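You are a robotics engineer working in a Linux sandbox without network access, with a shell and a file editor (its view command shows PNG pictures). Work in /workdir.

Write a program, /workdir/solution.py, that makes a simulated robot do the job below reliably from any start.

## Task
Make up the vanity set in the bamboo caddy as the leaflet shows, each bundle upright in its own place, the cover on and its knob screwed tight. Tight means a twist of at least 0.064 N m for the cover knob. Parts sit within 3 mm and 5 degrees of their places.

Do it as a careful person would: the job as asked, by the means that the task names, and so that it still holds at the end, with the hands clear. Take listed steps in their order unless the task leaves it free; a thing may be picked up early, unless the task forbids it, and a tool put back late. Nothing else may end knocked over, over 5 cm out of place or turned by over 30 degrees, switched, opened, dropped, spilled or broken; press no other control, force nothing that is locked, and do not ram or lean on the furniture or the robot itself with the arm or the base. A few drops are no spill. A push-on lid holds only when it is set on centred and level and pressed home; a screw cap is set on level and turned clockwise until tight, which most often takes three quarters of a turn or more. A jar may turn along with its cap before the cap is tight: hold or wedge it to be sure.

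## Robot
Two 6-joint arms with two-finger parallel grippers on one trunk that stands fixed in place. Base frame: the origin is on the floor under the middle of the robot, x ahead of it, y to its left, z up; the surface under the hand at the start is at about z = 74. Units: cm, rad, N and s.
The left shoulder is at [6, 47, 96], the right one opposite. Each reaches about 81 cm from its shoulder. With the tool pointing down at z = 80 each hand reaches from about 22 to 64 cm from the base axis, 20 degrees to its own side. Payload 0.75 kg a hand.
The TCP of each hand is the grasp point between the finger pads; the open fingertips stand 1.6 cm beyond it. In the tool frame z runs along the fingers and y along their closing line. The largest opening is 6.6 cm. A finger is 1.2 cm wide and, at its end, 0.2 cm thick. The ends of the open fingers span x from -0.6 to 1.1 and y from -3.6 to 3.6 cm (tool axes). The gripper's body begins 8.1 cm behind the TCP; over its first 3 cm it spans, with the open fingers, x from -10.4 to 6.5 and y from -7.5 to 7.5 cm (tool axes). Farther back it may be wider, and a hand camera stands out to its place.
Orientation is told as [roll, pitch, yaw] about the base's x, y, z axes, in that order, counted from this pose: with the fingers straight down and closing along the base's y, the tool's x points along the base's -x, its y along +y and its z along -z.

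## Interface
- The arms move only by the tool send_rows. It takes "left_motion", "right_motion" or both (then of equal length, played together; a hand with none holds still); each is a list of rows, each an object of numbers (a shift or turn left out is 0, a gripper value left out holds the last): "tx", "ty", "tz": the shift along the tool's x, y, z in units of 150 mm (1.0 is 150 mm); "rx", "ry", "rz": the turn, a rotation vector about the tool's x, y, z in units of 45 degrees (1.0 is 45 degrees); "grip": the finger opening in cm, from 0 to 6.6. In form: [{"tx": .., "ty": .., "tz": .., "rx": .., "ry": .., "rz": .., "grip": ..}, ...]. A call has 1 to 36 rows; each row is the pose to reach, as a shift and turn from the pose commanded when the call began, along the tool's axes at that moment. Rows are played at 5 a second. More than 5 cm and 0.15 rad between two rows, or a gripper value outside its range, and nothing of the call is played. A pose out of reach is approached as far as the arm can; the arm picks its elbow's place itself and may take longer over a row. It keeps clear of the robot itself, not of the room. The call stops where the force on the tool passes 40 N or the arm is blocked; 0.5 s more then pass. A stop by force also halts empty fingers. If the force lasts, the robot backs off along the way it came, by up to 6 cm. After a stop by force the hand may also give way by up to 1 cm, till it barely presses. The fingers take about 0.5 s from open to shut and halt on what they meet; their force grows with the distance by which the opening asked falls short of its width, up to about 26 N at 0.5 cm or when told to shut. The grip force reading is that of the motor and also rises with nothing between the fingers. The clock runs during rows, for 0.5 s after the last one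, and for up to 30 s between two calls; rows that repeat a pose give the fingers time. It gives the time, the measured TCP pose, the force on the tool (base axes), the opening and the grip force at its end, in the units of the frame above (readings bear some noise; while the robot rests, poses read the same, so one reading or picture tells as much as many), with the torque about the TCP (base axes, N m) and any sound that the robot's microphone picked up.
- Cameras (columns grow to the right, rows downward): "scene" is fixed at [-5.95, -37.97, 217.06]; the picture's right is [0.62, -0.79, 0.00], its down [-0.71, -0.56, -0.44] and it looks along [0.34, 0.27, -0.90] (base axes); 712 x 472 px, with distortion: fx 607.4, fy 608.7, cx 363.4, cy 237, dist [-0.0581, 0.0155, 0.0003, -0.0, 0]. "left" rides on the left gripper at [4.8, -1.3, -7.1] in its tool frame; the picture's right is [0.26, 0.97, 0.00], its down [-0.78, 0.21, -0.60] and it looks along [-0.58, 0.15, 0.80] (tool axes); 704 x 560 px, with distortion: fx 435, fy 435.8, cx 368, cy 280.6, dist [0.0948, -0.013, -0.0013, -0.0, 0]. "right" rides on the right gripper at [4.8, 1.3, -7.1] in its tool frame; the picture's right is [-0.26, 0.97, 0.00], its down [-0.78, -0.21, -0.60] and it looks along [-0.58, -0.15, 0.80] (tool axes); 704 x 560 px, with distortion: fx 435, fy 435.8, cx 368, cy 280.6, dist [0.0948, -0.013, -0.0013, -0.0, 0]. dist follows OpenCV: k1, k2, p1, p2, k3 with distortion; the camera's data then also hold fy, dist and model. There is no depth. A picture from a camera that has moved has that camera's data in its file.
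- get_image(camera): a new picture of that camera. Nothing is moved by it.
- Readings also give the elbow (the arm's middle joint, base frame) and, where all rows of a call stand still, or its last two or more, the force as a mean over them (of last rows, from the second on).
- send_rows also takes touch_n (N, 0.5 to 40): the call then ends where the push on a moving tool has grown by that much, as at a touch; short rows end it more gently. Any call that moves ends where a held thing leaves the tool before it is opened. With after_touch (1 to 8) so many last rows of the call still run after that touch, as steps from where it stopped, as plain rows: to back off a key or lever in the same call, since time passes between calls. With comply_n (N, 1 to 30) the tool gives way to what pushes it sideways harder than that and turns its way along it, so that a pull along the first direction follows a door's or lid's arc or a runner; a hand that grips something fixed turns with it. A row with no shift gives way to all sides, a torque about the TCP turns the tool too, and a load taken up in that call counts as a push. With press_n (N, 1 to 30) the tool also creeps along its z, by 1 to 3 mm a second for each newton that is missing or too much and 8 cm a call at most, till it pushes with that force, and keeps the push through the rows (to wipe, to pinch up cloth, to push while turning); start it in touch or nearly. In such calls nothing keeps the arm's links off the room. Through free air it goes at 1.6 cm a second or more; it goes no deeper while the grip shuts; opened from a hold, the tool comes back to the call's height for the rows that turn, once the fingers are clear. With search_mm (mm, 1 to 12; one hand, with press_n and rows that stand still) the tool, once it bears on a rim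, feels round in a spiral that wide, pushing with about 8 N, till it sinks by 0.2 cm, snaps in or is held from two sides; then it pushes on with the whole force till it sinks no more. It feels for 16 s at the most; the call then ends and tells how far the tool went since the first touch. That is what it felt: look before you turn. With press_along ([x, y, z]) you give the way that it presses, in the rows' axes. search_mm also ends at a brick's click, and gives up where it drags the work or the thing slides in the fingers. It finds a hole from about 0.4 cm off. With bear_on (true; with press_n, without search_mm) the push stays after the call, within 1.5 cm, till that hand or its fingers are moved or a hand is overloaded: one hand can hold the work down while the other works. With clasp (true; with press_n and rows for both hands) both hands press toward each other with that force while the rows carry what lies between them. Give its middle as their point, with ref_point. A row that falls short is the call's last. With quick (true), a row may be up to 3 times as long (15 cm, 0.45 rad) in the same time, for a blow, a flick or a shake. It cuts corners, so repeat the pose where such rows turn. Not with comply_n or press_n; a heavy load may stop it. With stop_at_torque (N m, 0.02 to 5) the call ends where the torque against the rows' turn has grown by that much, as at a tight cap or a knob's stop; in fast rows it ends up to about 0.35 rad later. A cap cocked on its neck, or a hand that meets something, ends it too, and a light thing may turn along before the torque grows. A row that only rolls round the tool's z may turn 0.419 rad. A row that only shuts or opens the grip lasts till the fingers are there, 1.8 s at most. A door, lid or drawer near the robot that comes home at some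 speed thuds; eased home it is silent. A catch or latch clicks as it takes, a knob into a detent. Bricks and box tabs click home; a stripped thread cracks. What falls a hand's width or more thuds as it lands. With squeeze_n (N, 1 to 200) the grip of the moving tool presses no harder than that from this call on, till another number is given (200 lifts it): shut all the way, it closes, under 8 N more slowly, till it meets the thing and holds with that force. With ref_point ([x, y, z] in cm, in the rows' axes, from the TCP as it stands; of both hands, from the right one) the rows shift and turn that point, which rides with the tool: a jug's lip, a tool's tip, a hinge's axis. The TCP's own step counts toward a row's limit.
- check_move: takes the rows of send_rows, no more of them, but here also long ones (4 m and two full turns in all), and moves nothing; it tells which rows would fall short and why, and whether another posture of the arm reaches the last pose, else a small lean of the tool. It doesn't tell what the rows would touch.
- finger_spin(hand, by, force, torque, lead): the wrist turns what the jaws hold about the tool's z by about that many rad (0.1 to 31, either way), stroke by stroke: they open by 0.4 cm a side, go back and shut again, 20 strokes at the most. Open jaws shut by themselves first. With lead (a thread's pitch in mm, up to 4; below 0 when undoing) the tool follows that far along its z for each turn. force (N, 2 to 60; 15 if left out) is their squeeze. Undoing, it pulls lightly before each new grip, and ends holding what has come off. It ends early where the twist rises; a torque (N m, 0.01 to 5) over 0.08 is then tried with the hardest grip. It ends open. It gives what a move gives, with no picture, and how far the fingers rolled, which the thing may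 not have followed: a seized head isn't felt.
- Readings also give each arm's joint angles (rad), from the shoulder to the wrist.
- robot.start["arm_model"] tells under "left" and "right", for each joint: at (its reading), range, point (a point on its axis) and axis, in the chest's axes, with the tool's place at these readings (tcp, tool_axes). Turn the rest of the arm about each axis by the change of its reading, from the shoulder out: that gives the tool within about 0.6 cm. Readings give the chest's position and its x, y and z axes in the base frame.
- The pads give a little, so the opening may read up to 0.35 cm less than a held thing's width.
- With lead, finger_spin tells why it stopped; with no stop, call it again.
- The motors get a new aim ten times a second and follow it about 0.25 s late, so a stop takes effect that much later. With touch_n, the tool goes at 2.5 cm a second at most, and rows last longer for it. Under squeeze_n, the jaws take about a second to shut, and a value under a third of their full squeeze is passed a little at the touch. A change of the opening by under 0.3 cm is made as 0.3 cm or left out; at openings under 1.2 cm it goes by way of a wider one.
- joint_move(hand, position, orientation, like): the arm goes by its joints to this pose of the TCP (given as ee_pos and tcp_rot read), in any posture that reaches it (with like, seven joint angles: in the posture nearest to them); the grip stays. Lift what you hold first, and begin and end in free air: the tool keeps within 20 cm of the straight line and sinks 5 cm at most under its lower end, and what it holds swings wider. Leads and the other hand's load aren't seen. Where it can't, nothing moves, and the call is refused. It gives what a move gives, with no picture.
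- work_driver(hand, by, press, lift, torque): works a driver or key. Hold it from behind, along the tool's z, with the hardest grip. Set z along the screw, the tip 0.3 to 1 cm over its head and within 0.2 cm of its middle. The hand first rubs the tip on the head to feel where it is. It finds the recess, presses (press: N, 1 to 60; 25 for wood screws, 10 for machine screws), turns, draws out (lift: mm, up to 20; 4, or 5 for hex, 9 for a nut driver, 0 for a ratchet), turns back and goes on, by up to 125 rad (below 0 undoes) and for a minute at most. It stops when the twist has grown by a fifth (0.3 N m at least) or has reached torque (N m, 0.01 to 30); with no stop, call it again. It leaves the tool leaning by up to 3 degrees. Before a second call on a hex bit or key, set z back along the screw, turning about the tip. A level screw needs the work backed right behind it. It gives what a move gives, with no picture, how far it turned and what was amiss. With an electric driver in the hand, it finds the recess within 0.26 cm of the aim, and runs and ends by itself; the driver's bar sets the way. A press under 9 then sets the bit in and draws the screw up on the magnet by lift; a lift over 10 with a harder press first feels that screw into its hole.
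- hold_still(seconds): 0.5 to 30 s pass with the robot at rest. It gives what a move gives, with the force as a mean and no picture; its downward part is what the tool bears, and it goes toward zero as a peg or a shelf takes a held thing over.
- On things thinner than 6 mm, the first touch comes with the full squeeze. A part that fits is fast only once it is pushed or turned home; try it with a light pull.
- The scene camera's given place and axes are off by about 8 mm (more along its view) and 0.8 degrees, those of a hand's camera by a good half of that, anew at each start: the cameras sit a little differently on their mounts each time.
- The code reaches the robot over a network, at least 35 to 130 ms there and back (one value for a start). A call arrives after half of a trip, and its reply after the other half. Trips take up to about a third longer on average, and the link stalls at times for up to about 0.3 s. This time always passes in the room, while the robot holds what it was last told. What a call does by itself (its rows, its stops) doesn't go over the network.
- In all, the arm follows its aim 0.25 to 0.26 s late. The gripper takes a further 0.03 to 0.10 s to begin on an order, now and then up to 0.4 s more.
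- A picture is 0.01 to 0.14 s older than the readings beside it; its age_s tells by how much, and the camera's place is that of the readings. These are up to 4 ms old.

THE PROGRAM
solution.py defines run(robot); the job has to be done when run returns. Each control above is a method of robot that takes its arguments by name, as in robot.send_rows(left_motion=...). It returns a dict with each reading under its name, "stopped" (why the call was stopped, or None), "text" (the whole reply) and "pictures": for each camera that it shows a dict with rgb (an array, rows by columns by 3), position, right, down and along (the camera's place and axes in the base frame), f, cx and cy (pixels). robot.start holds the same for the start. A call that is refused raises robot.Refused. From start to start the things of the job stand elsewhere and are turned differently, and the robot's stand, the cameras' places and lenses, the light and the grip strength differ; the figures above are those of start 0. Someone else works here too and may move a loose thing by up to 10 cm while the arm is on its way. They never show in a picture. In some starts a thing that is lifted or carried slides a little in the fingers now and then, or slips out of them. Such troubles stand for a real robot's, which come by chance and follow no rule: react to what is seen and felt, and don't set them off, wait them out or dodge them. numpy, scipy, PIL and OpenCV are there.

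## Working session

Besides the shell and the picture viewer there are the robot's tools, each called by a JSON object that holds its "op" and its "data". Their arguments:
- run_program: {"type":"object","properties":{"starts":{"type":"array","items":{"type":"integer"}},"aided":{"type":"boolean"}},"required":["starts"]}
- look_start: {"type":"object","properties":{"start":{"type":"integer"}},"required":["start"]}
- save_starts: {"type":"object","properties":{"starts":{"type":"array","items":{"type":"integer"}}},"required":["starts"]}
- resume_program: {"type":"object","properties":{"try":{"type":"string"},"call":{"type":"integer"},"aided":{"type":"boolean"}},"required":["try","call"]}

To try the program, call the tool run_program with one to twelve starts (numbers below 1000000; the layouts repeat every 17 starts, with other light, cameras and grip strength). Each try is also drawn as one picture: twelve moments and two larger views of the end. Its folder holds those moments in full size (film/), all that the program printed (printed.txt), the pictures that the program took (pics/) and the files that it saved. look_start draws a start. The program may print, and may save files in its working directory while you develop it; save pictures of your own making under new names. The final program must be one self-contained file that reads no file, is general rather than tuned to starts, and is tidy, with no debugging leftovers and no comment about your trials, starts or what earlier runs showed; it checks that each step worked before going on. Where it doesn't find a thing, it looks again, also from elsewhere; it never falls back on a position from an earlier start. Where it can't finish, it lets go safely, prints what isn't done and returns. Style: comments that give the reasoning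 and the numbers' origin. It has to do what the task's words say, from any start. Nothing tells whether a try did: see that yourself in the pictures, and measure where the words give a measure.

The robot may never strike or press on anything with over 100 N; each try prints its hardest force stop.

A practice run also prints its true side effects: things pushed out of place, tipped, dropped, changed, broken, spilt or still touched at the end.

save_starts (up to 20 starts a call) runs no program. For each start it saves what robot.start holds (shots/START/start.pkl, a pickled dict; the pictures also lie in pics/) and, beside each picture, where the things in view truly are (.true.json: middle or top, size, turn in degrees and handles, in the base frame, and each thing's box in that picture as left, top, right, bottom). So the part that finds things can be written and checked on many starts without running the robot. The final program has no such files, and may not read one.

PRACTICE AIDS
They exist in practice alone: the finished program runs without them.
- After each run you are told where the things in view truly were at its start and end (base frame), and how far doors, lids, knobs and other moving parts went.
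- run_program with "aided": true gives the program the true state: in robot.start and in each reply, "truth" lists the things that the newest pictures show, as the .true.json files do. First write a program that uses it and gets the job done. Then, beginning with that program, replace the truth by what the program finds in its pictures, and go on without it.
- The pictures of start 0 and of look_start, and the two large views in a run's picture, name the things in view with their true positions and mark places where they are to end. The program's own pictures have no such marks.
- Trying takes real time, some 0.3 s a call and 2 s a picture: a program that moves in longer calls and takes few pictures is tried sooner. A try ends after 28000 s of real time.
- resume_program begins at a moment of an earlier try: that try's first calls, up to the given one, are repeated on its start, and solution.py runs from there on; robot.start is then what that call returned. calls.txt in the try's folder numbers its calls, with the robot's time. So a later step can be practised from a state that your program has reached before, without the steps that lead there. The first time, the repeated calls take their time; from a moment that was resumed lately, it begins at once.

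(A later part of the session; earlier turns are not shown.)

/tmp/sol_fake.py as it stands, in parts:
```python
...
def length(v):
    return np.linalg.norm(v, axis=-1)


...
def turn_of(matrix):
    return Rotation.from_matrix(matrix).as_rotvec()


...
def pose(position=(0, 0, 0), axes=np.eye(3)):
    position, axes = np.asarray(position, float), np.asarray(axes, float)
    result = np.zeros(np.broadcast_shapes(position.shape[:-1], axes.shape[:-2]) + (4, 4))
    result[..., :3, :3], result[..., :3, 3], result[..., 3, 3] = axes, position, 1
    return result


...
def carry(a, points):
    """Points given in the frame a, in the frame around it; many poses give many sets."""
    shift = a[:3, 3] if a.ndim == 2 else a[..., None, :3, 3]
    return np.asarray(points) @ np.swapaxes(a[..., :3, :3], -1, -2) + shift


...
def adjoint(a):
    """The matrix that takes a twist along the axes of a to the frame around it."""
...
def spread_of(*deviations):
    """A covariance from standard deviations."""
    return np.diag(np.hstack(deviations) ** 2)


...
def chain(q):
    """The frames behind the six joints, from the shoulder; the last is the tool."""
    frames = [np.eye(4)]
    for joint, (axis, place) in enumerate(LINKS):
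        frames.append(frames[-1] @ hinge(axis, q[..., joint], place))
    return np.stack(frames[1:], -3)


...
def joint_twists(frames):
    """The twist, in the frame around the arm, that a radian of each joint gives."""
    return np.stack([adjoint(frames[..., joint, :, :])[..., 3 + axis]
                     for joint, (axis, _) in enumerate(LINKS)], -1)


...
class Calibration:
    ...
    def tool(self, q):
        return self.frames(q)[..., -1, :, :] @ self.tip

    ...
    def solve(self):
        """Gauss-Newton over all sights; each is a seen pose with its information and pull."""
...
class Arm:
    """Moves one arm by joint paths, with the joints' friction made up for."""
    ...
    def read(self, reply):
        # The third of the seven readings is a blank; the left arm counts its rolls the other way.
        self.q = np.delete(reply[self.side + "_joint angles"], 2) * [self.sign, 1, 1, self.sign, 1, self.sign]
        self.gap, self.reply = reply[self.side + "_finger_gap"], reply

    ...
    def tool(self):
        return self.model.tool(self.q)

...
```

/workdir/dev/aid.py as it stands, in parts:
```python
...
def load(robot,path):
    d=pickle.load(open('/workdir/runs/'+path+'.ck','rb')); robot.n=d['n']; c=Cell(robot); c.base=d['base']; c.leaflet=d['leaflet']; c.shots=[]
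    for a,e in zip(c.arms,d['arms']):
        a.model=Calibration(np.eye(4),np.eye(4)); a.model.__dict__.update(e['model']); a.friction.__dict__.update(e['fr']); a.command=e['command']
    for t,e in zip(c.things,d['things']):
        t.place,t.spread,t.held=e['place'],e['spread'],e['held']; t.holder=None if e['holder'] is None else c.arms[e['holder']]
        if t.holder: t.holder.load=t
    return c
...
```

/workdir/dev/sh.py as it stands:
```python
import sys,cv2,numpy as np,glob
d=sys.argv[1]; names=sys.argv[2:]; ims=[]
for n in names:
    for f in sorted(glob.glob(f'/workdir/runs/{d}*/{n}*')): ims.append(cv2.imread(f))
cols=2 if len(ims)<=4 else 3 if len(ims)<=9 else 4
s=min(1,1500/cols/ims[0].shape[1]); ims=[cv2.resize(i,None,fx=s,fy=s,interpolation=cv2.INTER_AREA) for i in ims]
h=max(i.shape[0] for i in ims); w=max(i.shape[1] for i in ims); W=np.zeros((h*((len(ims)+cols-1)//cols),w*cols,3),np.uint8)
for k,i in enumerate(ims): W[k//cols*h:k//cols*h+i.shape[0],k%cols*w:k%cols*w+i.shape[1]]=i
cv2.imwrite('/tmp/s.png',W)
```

```bash
cd /workdir && cut -c1-220 runs/010_start3/printed.txt | head -42; python3 dev/sh.py 010 v006 v009 v012 v014
```

```text
cover left 1.7937541278884819 [[-0.5   0.   -0.87]
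 [ 0.1  -0.    1.77]]
     #171 l n11 lag[ -4  -9 -10   7  15 -15] F[-2.  1.  2.] M[0.06 0.03 0.03] gap 6.55 gf 0.1 [-4.03 10.31 10.67]
v001 #172 cover B500/0.88 0.02 T131/0.82 tw[-0.02  0.07  0.01 -0.04  0.05  0.06] [-0.03 10.45  2.91] tilt(-0.1,-0.0) yaw 0.1 | true [-0.05 10.52  2.9 ] tilt 0 yaw 0
     #173 l n8 lag[ 6  0 -9  3 16 -6] F[-5.  4.  0.] M[-0.02  0.04 -0.02] gap 6.55 gf 0.1 [-2.22 10.49  7.43]
v002 #174 cover B500/0.88 0.05 T135/0.81 tw[ 0.05 -0.01  0.02 -0.1   0.04 -0.13] [-0.08 10.45  2.93] tilt(-0.1,-0.1) yaw -0.1 | true [-0.05 10.52  2.9 ] tilt 0 yaw 0
     #175 l n9 lag[  8  17 -36   4  25 -10] F[-6.  4.  1.] M[ 0.01  0.   -0.04] gap 6.55 gf 0.0 [-0.04 10.66  3.49]
     #176 l n3 lag[  5  44 -41   4  20 -17] F[ 7. -6. -2.] M[-0.01  0.06  0.04] gap 6.55 gf 0.0 [-0.07 10.3   3.64]
     #177 l n3 lag[ -4  36 -24   4  13 -10] F[ 6. -6. -2.] M[0.02 0.05 0.05] gap 6.55 gf 0.0 [ 0.01 10.44  4.02]
     #178 l n3 lag[ -5   8 -15   3  17   1] F[-6.  4.  1.] M[ 0.   -0.03 -0.05] gap 6.55 gf 0.1 [-0.09 10.26  3.95]
     #179 l n3 lag[ -6   4 -11   3  10   0] F[-1.  1.  1.] M[ 0.01  0.   -0.05] gap 6.55 gf 0.0 [ 0.02 10.43  4.  ]
     #180 l n3 lag[ -4   7 -16  -1  11  -2] F[ 2. -2.  6.] M[ 0.09  0.11 -0.14] gap 5.75 gf 15.3 [ 0.02 10.52  4.01]
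     #181 l n2 lag[ -4   7 -16  -1  11  -2] F[ 4. -0.  5.] M[ 0.1   0.1  -0.14] gap 5.75 gf 15.2 [ 0.02 10.52  4.01]
     #182 l n7 lag[ -4  53 -37   5  25  -9] F[ 1. -1. -3.] M[-0.08 -0.06 -0.05] gap 5.75 gf 14.4 [-0.1  10.52  5.36] tilt(0.0,0.5) yaw 0.3
v003 #183 cover B500/0.76 0.05 T121/0.93 tw[ 0.1   0.02 -0.05 -0.13 -0.11  0.18] [-0.2  10.49  5.32] tilt(0.1,0.4) yaw 0.4 | true [-0.05 10.52  5.3 ] tilt 1 yaw 1
CHECKPOINT took5 call 183
     #184 l n15 lag[ 4  0 -7  6  5 -4] F[-0.  1. -1.] M[ 0.04  0.08 -0.06] gap 5.75 gf 15.8 [-0.44 -0.35 12.6 ] tilt(-0.0,-0.1) yaw 0.3
v004 #185 cover B500/0.85 0.04 T115/0.62 tw[-0.07  0.    0.   -0.16 -0.12 -0.04] [-0.36 -0.36 12.6 ] tilt(0.1,-0.3) yaw 0.3 | true [-0.22 -0.29 12.6 ] tilt 0 yaw 0
     #186 l n6 lag[-5 -6 11  7 -2 -4] F[-2.  3. -1.] M[0.03 0.08 0.  ] gap 5.75 gf 14.4 [-0.03  0.09 11.76] tilt(-0.2,-0.7) yaw -0.2
     #187 l n11 lag[ -1   1 -15   9  15 -10] F[-1. -0.  0.] M[ 0.1   0.04 -0.02] gap 5.75 gf 14.6 [0.01 0.22 7.87] tilt(0.0,0.0) yaw -0.0
v005 #188 cover B402/0.71 0.12 T118/0.72 tw[ 0.06  0.   -0.02 -0.32  0.18  0.01] [-0.04  0.22  7.86] tilt(-0.2,-0.3) yaw -0.0 | true [0.22 0.29 7.9 ] tilt 0 yaw 0
     #189 l n3 lag[  5  -2 -12   5   4   0] F[-0.  0.  0.] M[ 0.   -0.08  0.03] gap 5.75 gf 14.9 [0.13 0.2  7.65] tilt(-0.4,-0.3) yaw 0.2
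     #190 l n3 lag[  4  -2 -11   5   5  -4] F[ 1.  1. -1.] M[ 0.02  0.01 -0.07] gap 5.75 gf 14.7 [0.09 0.02 7.54] tilt(-0.1,-0.1) yaw 0.2
     #191 l n3 lag[  4  -2  -7   7   6 -14] F[ 2. -1. -1.] M[0.02 0.09 0.02] gap 5.75 gf 15.0 [-0.07 -0.1   7.35] tilt(0.2,0.1) yaw 0.1
     #192 l n3 lag[ 4  0  2  4 -1 -3] F[-1.  1. -0.] M[0.07 0.   0.01] gap 5.75 gf 15.2 [0.11 0.04 7.4 ] tilt(-0.2,-0.3) yaw -0.2
     #193 l n3 lag[ 4 27 -4  6 10 -3] F[ 3. -2. -3.] M[ 0.06  0.03 -0.05] gap 5.75 gf 14.7 [ 0.08 -0.    7.52] tilt(0.0,0.0) yaw -0.1
     #194 l n8 lag[ -6 -10 -17   5  13  -8] F[-1.  0.  6.] M[ 0.21  0.18 -0.2 ] gap 5.75 gf 14.6 [0.3  0.13 6.85] tilt(-0.6,-0.5) yaw -0.2
     #195 l n3 lag[ -4  -2 -17  -9   3 -11] F[ 2. -5.  1.] M[-0.14 -0.03  0.16] gap 5.75 gf 14.5 [-0.26 -0.08  6.14] tilt(0.5,-0.5) yaw -0.6
v006 #196 cover B296/0.54 0.07 T117/0.93 tw[-0.02  0.    0.02  0.28  0.68 -0.02] [-0.25 -0.08  6.16] tilt(-0.2,-0.2) yaw -0.6 | true [-0.1   0.01  6.1 ] tilt 0 yaw 0
     #197 l n1 lag[ 0 13 -4  1  6  0] F[ 3. -3.  0.] M[0.19 0.06 0.06] gap 5.75 gf 14.8 [-0.18 -0.07  6.19] tilt(-0.4,-0.3) yaw -0.7
CHECKPOINT in5 call 197
     #198 l n3 lag[ 0 13  1 -1 -2  0] F[ 3. -4. -0.] M[ 0.03  0.01 -0.01] gap 6.60 gf 0.1 [-0.04 -0.05  7.19]
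     #199 l n10 lag[ -5  22 -15   2   6 -11] F[ 3. -4. -1.] M[-0.01  0.02  0.04] gap 6.60 gf 0.1 [-2.35  0.1  11.96]
v007 #200 cover B500/0.71 0.07 T125/0.95 tw[ 0.12 -0.04 -0.01 -0.   -0.11 -0.08] [-0.3  -0.03  6.18] tilt(-0.3,-0.3) yaw -0.8 | true [-0.1   0.01  6.1 ] tilt 0 yaw -1
CHECKPOINT done5 call 200
knob right 0.6437875790693592 [[-0.34  0.   -0.94]
 [-0.06 -0.    1.27]]
     #201 l n22 lag[ 11   0   2 -16  -8  17] F[2. 0. 2.] M[-0.03  0.04 -0.05] gap 6.60 gf 0.1 [-41.52 -13.81  27.4 ]
     #202 r n16 lag[-5 -9  5  1  7 -9] F[-2. -3.  1.] M[-0.06  0.07  0.  ] gap 4.62 gf 0.1 [ 13.49 -14.47   8.2 ]
v008 #203 knob B239/0.83 0.08 T218/0.80 tw[ 0.1   0.02 -0.01  0.07 -0.02 -0.26] [ 15.32 -12.41   1.29] tilt(-0.0,0.1) yaw 46.7 | true [ 15.38 -12.32   1.3 ] tilt 0 yaw 182
     #204 r n7 lag[  8 -10  -4  -3   6   1] F[-1. -0.  1.] M[-0.02  0.03  0.  ] gap 4.62 gf 0.0 [ 14.16 -13.65   5.92]
v009 #205 knob B209/0.90 0.02 T200/0.76 tw[-0.02  0.01 -0.01  0.04 -0.04 -0.35] [ 15.34 -12.4    1.28] tilt(-0.0,0.1) yaw 46.4 | true [ 15.38 -12.32   1.3 ] tilt 0 yaw 182
```

View /tmp/s.png

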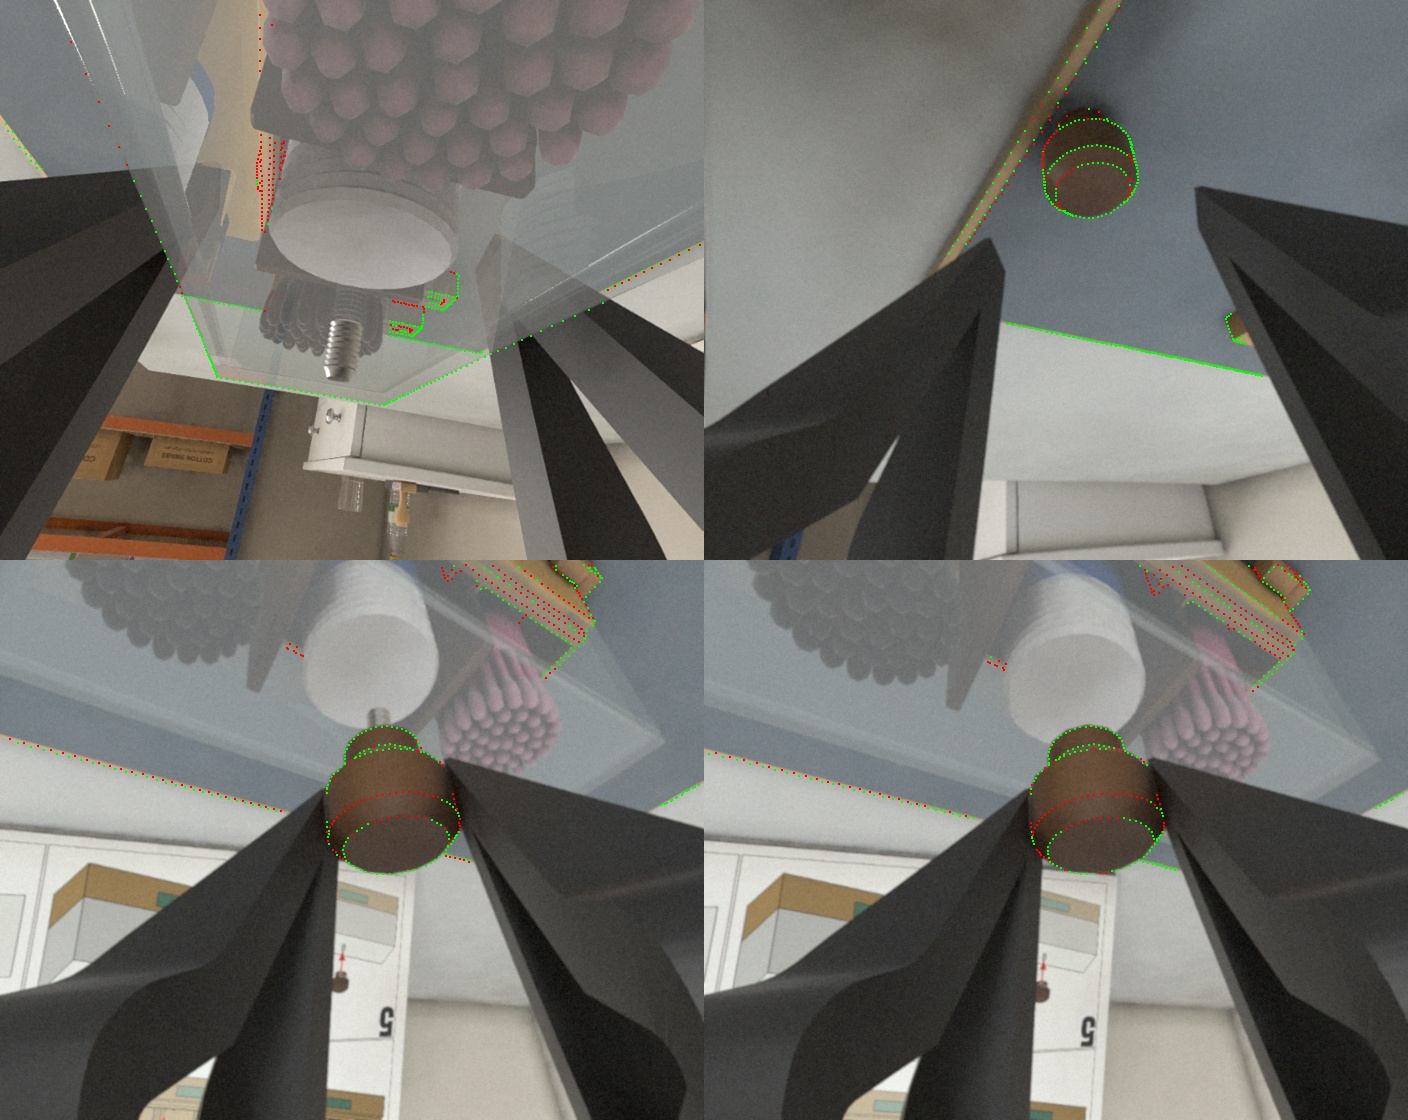

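```bash
cd /workdir && ls runs/*/log.pkl && cat > dev/lagfit.py <<'EOF'
exec(open('/workdir/dev/cmp.py').read())
HALF=np.array([4,13,6.5,1,1.5,3.5])*1e-3
def rows_of(files,side):
    out=[]
    for f in files:
        for e in pickle.load(open(f,'rb')):
            if e['side']!=side or e['tag'] in('push',): continue
            C=np.vstack([e['c0'],e['cmds']]); d=np.zeros(6)
            for j in range(6):
                dc=np.diff(C[:,j]); nz=np.flatnonzero(abs(dc)>1e-6)
                if not len(nz): continue
                s=np.sign(dc[nz[-1]]); k=nz[-1]
                while k>0 and dc[k-1]*s>=-1e-6: k-=1
                if abs(C[-1,j]-C[k,j])>2*HALF[j]+.008 or (k==0 and (e['q'][j]-e['q0'][j])*s>.004): d[j]=s
            out.append((C[-1],e['q'],d,len(C),e['tag']))
    return out
if __name__=='__main__':
    for files in sys.argv[1:]:
      for side in ('left','right'):
        R=rows_of([glob.glob(f'/workdir/runs/{f}*/log.pkl')[0] for f in files.split(',')],side)
        for c,q,d,n,tag in R:
            if n<8: continue
            lag=(q-c+d*HALF); Tc=chain(c)[-1]; Tq=chain(c+lag)[-1]
            print(side[0],n,c,(lag*1000).round().astype(int),d.astype(int),'dp',(Tq[:3,3]-Tc[:3,3]),'dr',(turn_of(Tq[:3,:3]@Tc[:3,:3].T)*1000).round())
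EOF
python3 dev/lagfit.py 009,010
```

```text
runs/003_start2/log.pkl
runs/004_start3/log.pkl
runs/004_start4/log.pkl
runs/004_start7/log.pkl
runs/007_start13/log.pkl
runs/007_start5/log.pkl
runs/009_start3/log.pkl
runs/010_start3/log.pkl
l 37 [-1.    0.37  1.68  0.08  1.1   2.01] [ 1  7 -9  7  4 -4] [-1  1 -1  1 -1  1] dp [ 0.23 -0.05 -0.08] dr [ 6. -4.  2.]
l 8 [-0.99  0.41  1.74  0.06  1.    1.99] [ -6   8 -11   5   7  -1] [ 0  1  1 -1 -1 -1] dp [-0.03 -0.22 -0.05] dr [ 6. -2. -7.]
l 10 [-0.99  0.49  1.78  0.06  0.88  1.97] [-1 10 -9  7  4 -5] [ 1  1  1  0 -1 -1] dp [ 0.13 -0.08 -0.19] dr [ 6. -2. -1.]
l 8 [-0.99  0.41  1.74  0.06  0.96  1.97] [-2  2 -2  5 -1 -1] [ 0 -1 -1  0  1  0] dp [ 0.03 -0.06 -0.02] dr [ 1. -4. -4.]
l 64 [-0.85  0.78  0.93  0.05  1.42 -2.17] [-1  5  3 -2  0  2] [ 1  1 -1 -1  1 -1] dp [-0.14  0.03 -0.4 ] dr [ 5.  8. -2.]
l 10 [-0.85  0.82  0.98  0.06  1.34 -2.18] [ 6 11 -7 -4  3  9] [ 0  1  1  0 -1  0] dp [ 0.19  0.15 -0.38] dr [ 3.  7. -2.]
l 11 [-0.86  0.87  1.02  0.06  1.26 -2.17] [  7  13 -11   2   3  -5] [ 0  1  1  1 -1  0] dp [ 0.34  0.23 -0.41] dr [ 5.  2. 12.]
l 11 [-0.85  0.78  0.98  0.05  1.34 -2.17] [  4  18 -18  -4  12   1] [ 0 -1 -1  0  1  0] dp [ 0.13  0.04 -0.47] dr [ 7. 11.  4.]
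l 26 [-0.55  0.77  1.01  0.08  1.19 -0.09] [ 0 14 -1 -8  9 -1] [ 1  1  1  1 -1  1] dp [-0.3   0.04 -0.8 ] dr [ 5. 23.  4.]
l 9 [-0.55  0.83  0.99  0.09  1.13 -0.09] [ -2  15 -15 -14   8   0] [ 0  1 -1  0 -1  0] dp [-0.12 -0.33 -0.43] dr [-7. 14.  2.]
l 10 [-0.55  0.92  0.97  0.1   1.06 -0.12] [ -2  11 -10 -13  11   8] [ 0  1 -1  0 -1 -1] dp [-0.23 -0.22 -0.37] dr [-3. 15. -5.]
l 8 [-0.55  0.86  0.94  0.1   1.13 -0.12] [ -2  22 -20 -10  11   4] [ 0 -1 -1  0  1  1] dp [-0.09 -0.27 -0.69] dr [-1. 16. -2.]
l 25 [-0.88  0.89  0.72 -0.04  1.39  0.7 ] [  2   8 -16   3  11   0] [-1  1 -1 -1  1  1] dp [0.2  0.09 0.  ] dr [ 5. -0.  2.]
l 8 [-0.88  0.91  0.83 -0.05  1.27  0.73] [  6   1 -15   4  13 -12] [ 0  0  1  0 -1  0] dp [0.42 0.2  0.39] dr [ 1. -2. 17.]
l 11 [-0.87  0.95  0.88 -0.06  1.18  0.75] [ -3  22 -19   6  13  -4] [ 0  1  1  0 -1  1] dp [-0.1   0.01 -0.76] dr [15.  7. -1.]
l 11 [-0.87  0.86  0.84 -0.03  1.29  0.73] [ -7  18 -18   5  20   3] [ 0 -1  0  1  1  0] dp [-0.36 -0.12 -0.57] dr [ 19.   9. -12.]
l 34 [-0.83  0.65  1.26  0.4   1.34 -1.89] [ 1 13 -8 -2  7  0] [ 1  1  1  1  1 -1] dp [ 0.01  0.05 -0.45] dr [8. 9. 5.]
l 8 [-0.81  0.68  1.3   0.41  1.27 -1.9 ] [ -3  10 -10  -4   3   2] [ 1  1  1  1 -1 -1] dp [-0.04 -0.25 -0.27] dr [-0.  5. -2.]
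l 10 [-0.78  0.74  1.35  0.43  1.16 -1.92] [-1  1  7 -8 -7  6] [ 1  1  1  1 -1 -1] dp [-0.24 -0.03 -0.33] dr [-4. 10. -5.]
l 10 [-0.78  0.68  1.29  0.42  1.24 -1.89] [ -2   3   1 -10  -1   7] [ 0 -1 -1 -1  1  1] dp [-0.2  -0.14 -0.24] dr [-3. 10. -4.]
l 46 [-0.89  1.    0.55 -0.16  1.33  0.7 ] [  2  28 -42   3  26  -2] [-1  1 -1 -1  1  1] dp [ 0.16  0.06 -0.48] dr [11.  6.  0.]
l 8 [-0.88  0.98  0.7  -0.18  1.2   0.74] [ -4   8 -32   5  22  -7] [ 0  0  1  0 -1  1] dp [-0.05 -0.27  0.47] dr [ 1. -3. -2.]
l 11 [-0.88  1.02  0.76 -0.2   1.1   0.77] [  1  18 -24   6  17  -6] [ 1  1  1 -1 -1  1] dp [ 0.11  0.08 -0.45] dr [12.  5.  2.]
l 11 [-0.86  0.93  0.76 -0.18  1.21  0.75] [  0  25 -28   5  17  -1] [ 1 -1  1  0  1  1] dp [ 0.07 -0.01 -0.69] dr [13.  6. -3.]
l 12 [-0.61  0.91  0.89 -0.41  1.05  1.12] [ 0  2 -1  0 10 -7] [ 1  1  1 -1 -1  1] dp [-0.16  0.08 -0.12] dr [ 4. 11.  3.]
l 9 [-0.63  0.99  0.83 -0.41  1.02  1.12] [  1  17 -26   4  16 -11] [-1  1 -1  0 -1  0] dp [ 0.13  0.   -0.3 ] dr [5. 9. 4.]
l 10 [-0.66  1.13  0.67 -0.4   1.04  1.07] [  3  18 -19  -2   9  -6] [-1  1 -1  1  1 -1] dp [ 0.11  0.12 -0.54] dr [ 2. 10.  6.]
l 8 [-0.66  1.06  0.62 -0.37  1.11  1.05] [  4  23 -14   3  11  -3] [ 0 -1 -1  1  1 -1] dp [ 0.02  0.31 -1.1 ] dr [14. 15.  2.]
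l 16 [-0.8   0.65  1.27 -0.38  0.87  0.99] [-1  9  1  5  0 -3] [-1  1  1 -1 -1 -1] dp [-0.07  0.07 -0.56] dr [ 9.  5. -0.]
l 11 [-0.78  0.71  1.31 -0.45  0.77  1.08] [ -5  13 -14  15  13 -15] [ 0  1  1 -1 -1  1] dp [-0.16 -0.12 -0.44] dr [15.  6. -4.]
l 10 [-0.77  0.74  1.32 -0.52  0.75  1.12] [-4 -2 -1  7  2 -7] [ 1  1  1 -1 -1  1] dp [-0.14 -0.09  0.11] dr [ 3. -1. -2.]
l 11 [-0.73  0.59  1.4  -0.51  0.81  1.13] [ -1  11 -10   5   7  -3] [ 1 -1  1  1  1  1] dp [ 0.03 -0.05 -0.36] dr [ 7.  5. -3.]
l 12 [-0.61  0.91  0.89 -0.41  1.05  1.12] [  0   4  -4   6  14 -11] [ 1  1  1 -1 -1  1] dp [-0.15  0.17 -0.2 ] dr [11. 13.  4.]
l 9 [-0.64  1.01  0.8  -0.41  1.03  1.1 ] [  2  13 -15   3  14 -10] [-1  1 -1  0 -1 -1] dp [ 0.02  0.13 -0.37] dr [ 7. 12.  4.]
l 10 [-0.67  1.14  0.65 -0.4   1.02  1.07] [  4  30 -43   5  25 -13] [-1  1 -1  1  0 -1] dp [ 0.2   0.17 -0.64] dr [ 8. 12.  5.]
l 8 [-0.66  1.06  0.65 -0.39  1.07  1.04] [ -4  40 -43   6  27 -12] [ 0 -1 -1  1  1 -1] dp [-0.22 -0.12 -1.25] dr [16. 20. -4.]
l 16 [-0.8   0.64  1.27 -0.39  0.86  0.99] [ 0 13 -1  6  4 -8] [-1  1  1  0 -1 -1] dp [-0.07  0.16 -0.79] dr [15. 11.  3.]
l 12 [-0.79  0.73  1.28 -0.44  0.78  1.07] [-1 14 -9  8 13 -7] [ 0  1  1 -1 -1  1] dp [-0.17  0.08 -0.62] dr [15. 12. -4.]
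l 9 [-0.79  0.76  1.29 -0.45  0.75  1.09] [ -6   3 -11   4  11  -5] [ 0  1  1 -1 -1  1] dp [-0.25 -0.3   0.09] dr [ 3.  3. -8.]
l 11 [-0.76  0.6   1.38 -0.44  0.8   1.1 ] [ -1   9  -8   2   7 -11] [ 1 -1  1  0  1  0] dp [-0.05 -0.08 -0.3 ] dr [ 5. 10.  5.]
l 23 [-0.21 -0.45  2.11 -0.    1.47 -0.22] [ 15 -13   9 -15  -6  13] [ 1 -1  1  1  1 -1] dp [-0.15  0.07  0.03] dr [-16.  -7.   3.]
r 13 [0.46 0.55 1.35 0.17 1.19 1.96] [-2  5  0 10  9 -4] [-1 -1  1 -1  1 -1] dp [-0.22  0.   -0.21] dr [ 3. 16.  0.]
r 9 [0.47 0.63 1.37 0.17 1.11 1.96] [-3  4  3 13  3 -6] [ 1  1  1  0 -1 -1] dp [-0.18 -0.03 -0.25] dr [ 6. 13. -3.]
r 10 [0.49 0.71 1.38 0.18 1.02 1.97] [-1  7  7  9  6 -7] [ 1  1  1  0 -1  0] dp [-0.47 -0.11 -0.52] dr [-2. 20.  3.]
r 8 [0.48 0.64 1.34 0.17 1.09 1.98] [ 2  9 -1 12  4 -8] [ 0 -1 -1 -1  1  1] dp [-0.31  0.23 -0.43] dr [ 4. 16.  6.]
r 15 [0.86 0.9  0.81 0.02 1.35 2.41] [ 1 14 -8 -2  8  1] [ 1  1 -1 -1  1  1] dp [-0.11 -0.05 -0.57] dr [-12.   8.   1.]
r 13 [ 0.9   0.72  1.17 -0.06  0.99  2.49] [ 0  7  2  3  2 -3] [ 1 -1  1 -1 -1  1] dp [-0.15 -0.1  -0.48] dr [-8.  8.  2.]
r 8 [ 0.9   0.75  1.18 -0.07  0.96  2.49] [-5  5  1  6  3 -9] [ 0  1  1  0 -1  0] dp [ 0.05 -0.27 -0.36] dr [-6.  9.  1.]
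r 14 [0.83 0.88 0.91 0.11 1.24 2.37] [-1  7 -1 -5  2  5] [-1  1 -1  1  1 -1] dp [ 0.04 -0.19 -0.4 ] dr [-10.   3.  -4.]
r 8 [0.83 0.9  0.9  0.11 1.23 2.37] [  5   1 -14  -4  12   3] [ 0  0 -1  0  0  0] dp [-0.08  0.22  0.36] dr [-1. -3.  4.]
r 10 [0.83 0.93 0.94 0.12 1.17 2.36] [ 5 10 -5 -3  7 -1] [ 0  1  1  0 -1 -1] dp [-0.28  0.04 -0.46] dr [-11.   6.   8.]
r 12 [0.81 0.82 0.93 0.12 1.26 2.36] [-2 11  0  1  6 -3] [-1 -1  0 -1  1  0] dp [-0.08 -0.2  -0.66] dr [-11.  12.   1.]
r 22 [ 0.22 -0.45  2.11 -0.    1.48  0.22] [-16 -15   5  16   2 -18] [-1 -1  1 -1  1 -1] dp [-0.24 -0.08  0.2 ] dr [17. -5.  1.]
r 17 [ 1.12  0.46  1.74 -0.41  1.09  2.08] [-1  4 -2  0  6 -6] [ 1  1 -1 -1 -1  1] dp [ 0.   -0.12 -0.12] dr [-9.  4.  3.]
r 8 [ 1.08  0.5   1.78 -0.42  1.02  2.09] [ 4  3  2 -4  5  4] [-1  1  1 -1 -1  1] dp [-0.14 -0.13 -0.13] dr [-10.  -0.   1.]
r 10 [ 1.04  0.59  1.8  -0.45  0.91  2.12] [ 3  4  0 -3  3 -4] [-1  1  1 -1 -1  1] dp [-0.09 -0.04 -0.12] dr [-8.  1.  9.]
r 8 [ 1.04  0.5   1.78 -0.43  0.98  2.07] [  2   3 -10   4   5  -2] [ 0 -1 -1  1  1 -1] dp [0.01 0.26 0.07] dr [ 2.  1. -1.]
r 31 [ 0.9   0.77  1.01 -0.02  1.04  0.12] [ 2 10 -2 -1  4  3] [-1  1 -1  1  1 -1] dp [-0.15 -0.   -0.56] dr [-9.  7. -1.]
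r 9 [ 0.9   0.78  1.06 -0.03  0.97  0.12] [ 4  7  0  0 11 -3] [ 0  1  1  1 -1 -1] dp [-0.35 -0.05 -0.46] dr [-14.  10.   7.]
```

```bash
cd /workdir && cat > /tmp/a.py <<'EOF'
__name__='x'; exec(open('/workdir/dev/lagfit.py').read())
sets=[(rows_of([glob.glob(f'/workdir/runs/{f}*/log.pkl')[0] for f in fs],side),side) for fs,side in ((('009','010'),'left'),(('009','010'),'right'),(('007_start5',),'right'),(('007_start13',),'right'))]
def feats(q,d):
    F=chain(q); J=joint_twists(F); tool=F[-1]; Jt=adjoint(pose(-tool[:3,3]))@J; Ji=np.linalg.inv(Jt)
    pts=[carry(F[1],(2,0,20)),carry(F[2],(0,0,18)),carry(F[5],(0,0,-10))]; m=[.8,.9,1.0]
    g=sum(mm*(adjoint(pose(-p))@J)[2]*(np.arange(6)<=k) for p,mm,k in zip(pts,m,(1,2,5)))*-.0981/Arm.STIFFNESS
    return np.hstack([-np.diag(d),np.eye(6),np.linalg.inv(J),np.diag(g)[:,1:5],Ji]),Ji,Jt
def run(sc=.004,se=(.1,.002),sg=.1,st=(.1,.004),walk=.0005,w=(.07,.0025),g0=.08,quant=.0012,show=False):
    res=[]
    for R,side in sets:
        x=np.r_[HALF,np.zeros(12),[g0]*4,np.zeros(6)]; P=spread_of([.001]*6,[sc]*6,[se[0]]*3,[se[1]]*3,[sg]*4,[st[0]]*3,[st[1]]*3); last=None; r=[]
        for c,q,d,n,tag in R:
            H,Ji,Jt=feats(c,d); ok=d!=0
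            if last is not None: P[6:12,6:12]+=np.eye(6)*walk**2*(.1+length(c-last)*4)
            last=c
            if not ok.any(): continue
            miss=(q-c-H@x)[ok]; N=(Ji@spread_of([w[0]]*3,[w[1]]*3)@Ji.T+quant**2*np.eye(6))[np.ix_(ok,ok)]; S=H[ok]@P@H[ok].T+N
            K=P@H[ok].T@np.linalg.inv(S); x=x+K@miss; P=P-K@H[ok]@P
            nll=.5*(miss@np.linalg.solve(S,miss)+np.linalg.slogdet(S*1e6)[1])/ok.sum()
            if ok[:3].all() and n>=7: r.append(np.r_[(Jt[:3,ok]@miss),nll])
            else: r.append(np.r_[[np.nan]*3,nll])
        r=np.array(r)[3:]; res.append(np.r_[np.sqrt(np.nanmean(r[:,:3]**2,0)),r[:,3].mean()])
        if show: print(side,len(r),x[:6]*1000,x[6:12]*1000,x[12:18]*[1,1,1,1000,1000,1000],x[18:22],x[22:]*[1,1,1,1000,1000,1000])
    return np.array(res).ravel()
import warnings; warnings.simplefilter('ignore')
print(run(show=True))
for k in (dict(se=(1e-5,1e-7)),dict(st=(1e-5,1e-7)),dict(sg=1e-5,g0=0),dict(se=(1e-5,1e-7),st=(1e-5,1e-7),sg=1e-5,g0=0,walk=.002,w=(1e-3,1e-5),quant=.003),dict(walk=.0015),dict(walk=.0001),dict(w=(.04,.0025)),dict(w=(.1,.0025)),dict(w=(.07,.0015)),dict(w=(.07,.004)),dict(quant=.0006),dict(quant=.002),dict(g0=.15)): print(run(**k),k)
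EOF
python3 /tmp/a.py
```

```text
left 76 [ 4.91 14.5   5.8   1.48  1.28  3.72] [ 3.44 -9.35  4.81 -2.65 -1.77 -3.01] [ 0.06 -0.11  0.02 -4.77 -3.93  0.37] [0.4  0.16 0.13 0.16] [ 0.06 -0.11  0.02 -0.61 -1.45 -3.12]
right 20 [ 3.97 12.28  5.95  1.52  2.39  4.3 ] [ 0.27 -2.08 -0.63 -1.05  6.5  -1.51] [-0.02  0.07  0.03  3.57 -2.61 -0.47] [ 0.34  0.08 -0.01  0.1 ] [-0.02  0.07  0.03  4.41 -1.22  1.02]
right 208 [ 2.88 13.19  7.16  1.86  0.65  4.89] [ 0.68 -2.03  6.39 -4.7   0.82  0.09] [ 0.04  0.04 -0.01  4.78 -0.24  0.09] [ 0.18  0.09 -0.03  0.12] [ 0.04  0.04 -0.01  4.26 -3.56 -0.38]
right 208 [ 4.34 13.18  6.89  1.2   1.32  3.97] [-3.09 -2.91  1.04 -2.    1.19 -2.89] [-0.02  0.04 -0.02  4.72 -0.73 -0.56] [ 0.22  0.12 -0.01  0.09] [-0.02  0.04 -0.02  2.98 -1.47  0.14]
[0.15 0.12 0.26 2.09 0.11 0.08 0.14 1.98 0.12 0.16 0.16 1.86 0.14 0.08 0.09 1.55]
[0.15 0.12 0.26 2.1  0.12 0.08 0.14 2.01 0.12 0.16 0.16 1.86 0.14 0.09 0.08 1.55] {'se': (1e-05, 1e-07)}
[0.15 0.12 0.26 2.09 0.12 0.07 0.15 1.99 0.12 0.15 0.15 1.86 0.15 0.08 0.09 1.55] {'st': (1e-05, 1e-07)}
[0.15 0.13 0.28 2.16 0.12 0.07 0.22 2.08 0.12 0.15 0.17 1.86 0.15 0.09 0.13 1.55] {'sg': 1e-05, 'g0': 0}
[0.21 0.12 0.27 2.77 0.16 0.09 0.28 2.29 0.18 0.13 0.19 2.23 0.2  0.13 0.11 1.79] {'se': (1e-05, 1e-07), 'st': (1e-05, 1e-07), 'sg': 1e-05, 'g0': 0, 'walk': 0.002, 'w': (0.001, 1e-05), 'quant': 0.003}
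[0.15 0.13 0.26 2.06 0.12 0.07 0.21 2.03 0.15 0.15 0.16 1.86 0.18 0.1  0.09 1.62] {'walk': 0.0015}
[0.15 0.1  0.26 2.1  0.11 0.09 0.13 1.98 0.11 0.16 0.17 1.88 0.14 0.08 0.09 1.54] {'walk': 0.0001}
[0.15 0.12 0.26 2.2  0.11 0.08 0.14 1.99 0.12 0.14 0.15 2.06 0.14 0.06 0.09 1.51] {'w': (0.04, 0.0025)}
[0.15 0.12 0.26 2.09 0.11 0.07 0.14 2.02 0.11 0.17 0.17 1.81 0.15 0.09 0.09 1.62] {'w': (0.1, 0.0025)}
[0.14 0.13 0.26 2.13 0.11 0.08 0.14 2.03 0.12 0.17 0.18 1.91 0.15 0.09 0.1  1.53] {'w': (0.07, 0.0015)}
[0.15 0.11 0.26 2.15 0.12 0.08 0.14 2.01 0.11 0.14 0.14 1.93 0.14 0.07 0.08 1.67] {'w': (0.07, 0.004)}
[0.15 0.12 0.25 2.2  0.12 0.08 0.13 1.99 0.12 0.16 0.17 1.92 0.14 0.08 0.1  1.53] {'quant': 0.0006}
[0.15 0.12 0.26 2.04 0.11 0.07 0.15 2.   0.1  0.15 0.15 1.86 0.15 0.08 0.08 1.63] {'quant': 0.002}
[0.14 0.12 0.25 2.08 0.11 0.08 0.12 1.97 0.12 0.16 0.17 1.86 0.15 0.08 0.09 1.55] {'g0': 0.15}
```

```bash
cd /workdir && python3 - <<'EOF'
s=open('/tmp/a.py').read()
s=s.replace("np.diag(g)[:,1:5],Ji])","np.diag(g)[:,1:5],Ji,np.diag(-d*abs(g))[:,1:5]])").replace("[g0]*4,np.zeros(6)]","[.25,.1,0,.1],np.zeros(10)]").replace("[st[0]]*3,[st[1]]*3)","[st[0]]*3,[st[1]]*3,[sf]*4)").replace("show=False):","sf=1e-5,sh=.001,show=False):").replace("x[22:]*[1,1,1,1000,1000,1000])","x[22:28]*[1,1,1,1000,1000,1000],x[28:])").replace("spread_of([.001]*6","spread_of([sh]*6").replace("se=(.1,.002)","se=(1e-5,1e-7)").replace("st=(.1,.004)","st=(.15,.005)").replace("quant=.0012","quant=.0017")
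s=s[:s.index('print(run(show')]+'''print(run(show=True)); print(run(sf=.15,sh=.003,show=True)); print(run(sf=.05,sh=.0015)); print(run(sc=.002)); print(run(sc=.008)); print(run(sg=.03)); print(run(st=(.3,.008)))'''
open('/tmp/a.py','w').write(s)
EOF
python3 /tmp/a.py
```

```text
left 76 [ 4.86 14.43  5.94  1.65  1.32  3.84] [  3.83 -13.61   6.11  -4.03  -1.67  -2.88] [ 0. -0.  0. -0. -0.  0.] [0.39 0.16 0.12 0.17] [ 0.16 -0.21  0.11 -1.17 -2.62 -3.33] [ 0. -0.  0.  0.]
right 20 [ 3.93 12.42  5.82  1.52  2.24  4.08] [-0.04 -6.01 -1.44 -0.66  7.15 -1.73] [-0.  0.  0.  0. -0. -0.] [ 0.35  0.09 -0.05  0.12] [-0.01  0.13  0.09  5.44 -1.76  0.54] [ 0. -0. -0.  0.]
right 208 [ 2.87 13.26  7.08  1.86  0.72  4.81] [ 1.33 -6.66  4.91 -3.81  1.58  0.21] [ 0.  0. -0.  0. -0.  0.] [ 0.23  0.11 -0.05  0.12] [ 0.1   0.05 -0.01  5.63 -2.54 -0.61] [0. 0. 0. 0.]
right 208 [ 4.35 13.22  6.81  1.24  1.35  3.92] [-2.98 -7.41 -0.4  -1.6   1.79 -2.95] [-0.  0. -0.  0. -0. -0.] [ 0.26  0.13 -0.03  0.1 ] [-0.02  0.04 -0.01  4.03 -0.51 -0.42] [0. 0. 0. 0.]
[0.15 0.12 0.25 2.05 0.12 0.08 0.1  1.99 0.12 0.16 0.18 1.86 0.15 0.09 0.09 1.6 ]
left 76 [5.02 7.06 6.57 1.68 0.95 3.97] [  3.49 -11.09   6.85  -3.93  -1.81  -2.98] [ 0. -0.  0. -0. -0.  0.] [0.35 0.17 0.12 0.16] [ 0.18 -0.2   0.11 -1.3  -2.6  -3.02] [ 0.19 -0.03  0.01  0.08]
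right 20 [3.97 8.94 5.4  3.01 2.36 4.56] [ 0.45 -5.38 -1.54 -0.93  7.2  -1.34] [-0.  0.  0.  0. -0. -0.] [ 0.34  0.1  -0.04  0.11] [-0.    0.12  0.09  5.64 -1.44  0.35] [ 0.1   0.02 -0.09  0.04]
right 208 [ 2.84 10.75  7.16  1.51 -0.19  4.94] [ 1.43 -6.54  5.   -4.18  1.65  0.29] [ 0.  0. -0.  0. -0.  0.] [ 0.22  0.11 -0.05  0.11] [ 0.1   0.05 -0.01  5.9  -2.28 -0.93] [ 0.07 -0.    0.01  0.15]
right 208 [ 4.37 11.93  6.92  0.74  0.65  3.96] [-2.89 -7.22 -0.41 -1.8   1.81 -3.04] [-0.  0. -0.  0. -0. -0.] [ 0.25  0.13 -0.03  0.1 ] [-0.02  0.03 -0.01  4.1  -0.39 -0.64] [ 0.04 -0.    0.02  0.08]
[0.15 0.12 0.25 2.05 0.11 0.08 0.1  2.01 0.13 0.18 0.23 1.86 0.14 0.09 0.15 1.6 ]
[0.15 0.12 0.25 2.05 0.11 0.08 0.1  2.   0.12 0.17 0.2  1.86 0.14 0.09 0.1  1.6 ]
[0.15 0.12 0.25 2.05 0.12 0.08 0.09 2.   0.11 0.16 0.18 1.86 0.14 0.09 0.09 1.6 ]
[0.15 0.12 0.25 2.05 0.12 0.08 0.1  1.98 0.12 0.16 0.18 1.85 0.15 0.09 0.09 1.6 ]
[0.15 0.12 0.25 2.06 0.12 0.08 0.1  1.99 0.12 0.16 0.2  1.85 0.16 0.1  0.1  1.6 ]
[0.15 0.12 0.25 2.05 0.12 0.09 0.08 1.99 0.12 0.17 0.19 1.86 0.15 0.09 0.09 1.6 ]
```

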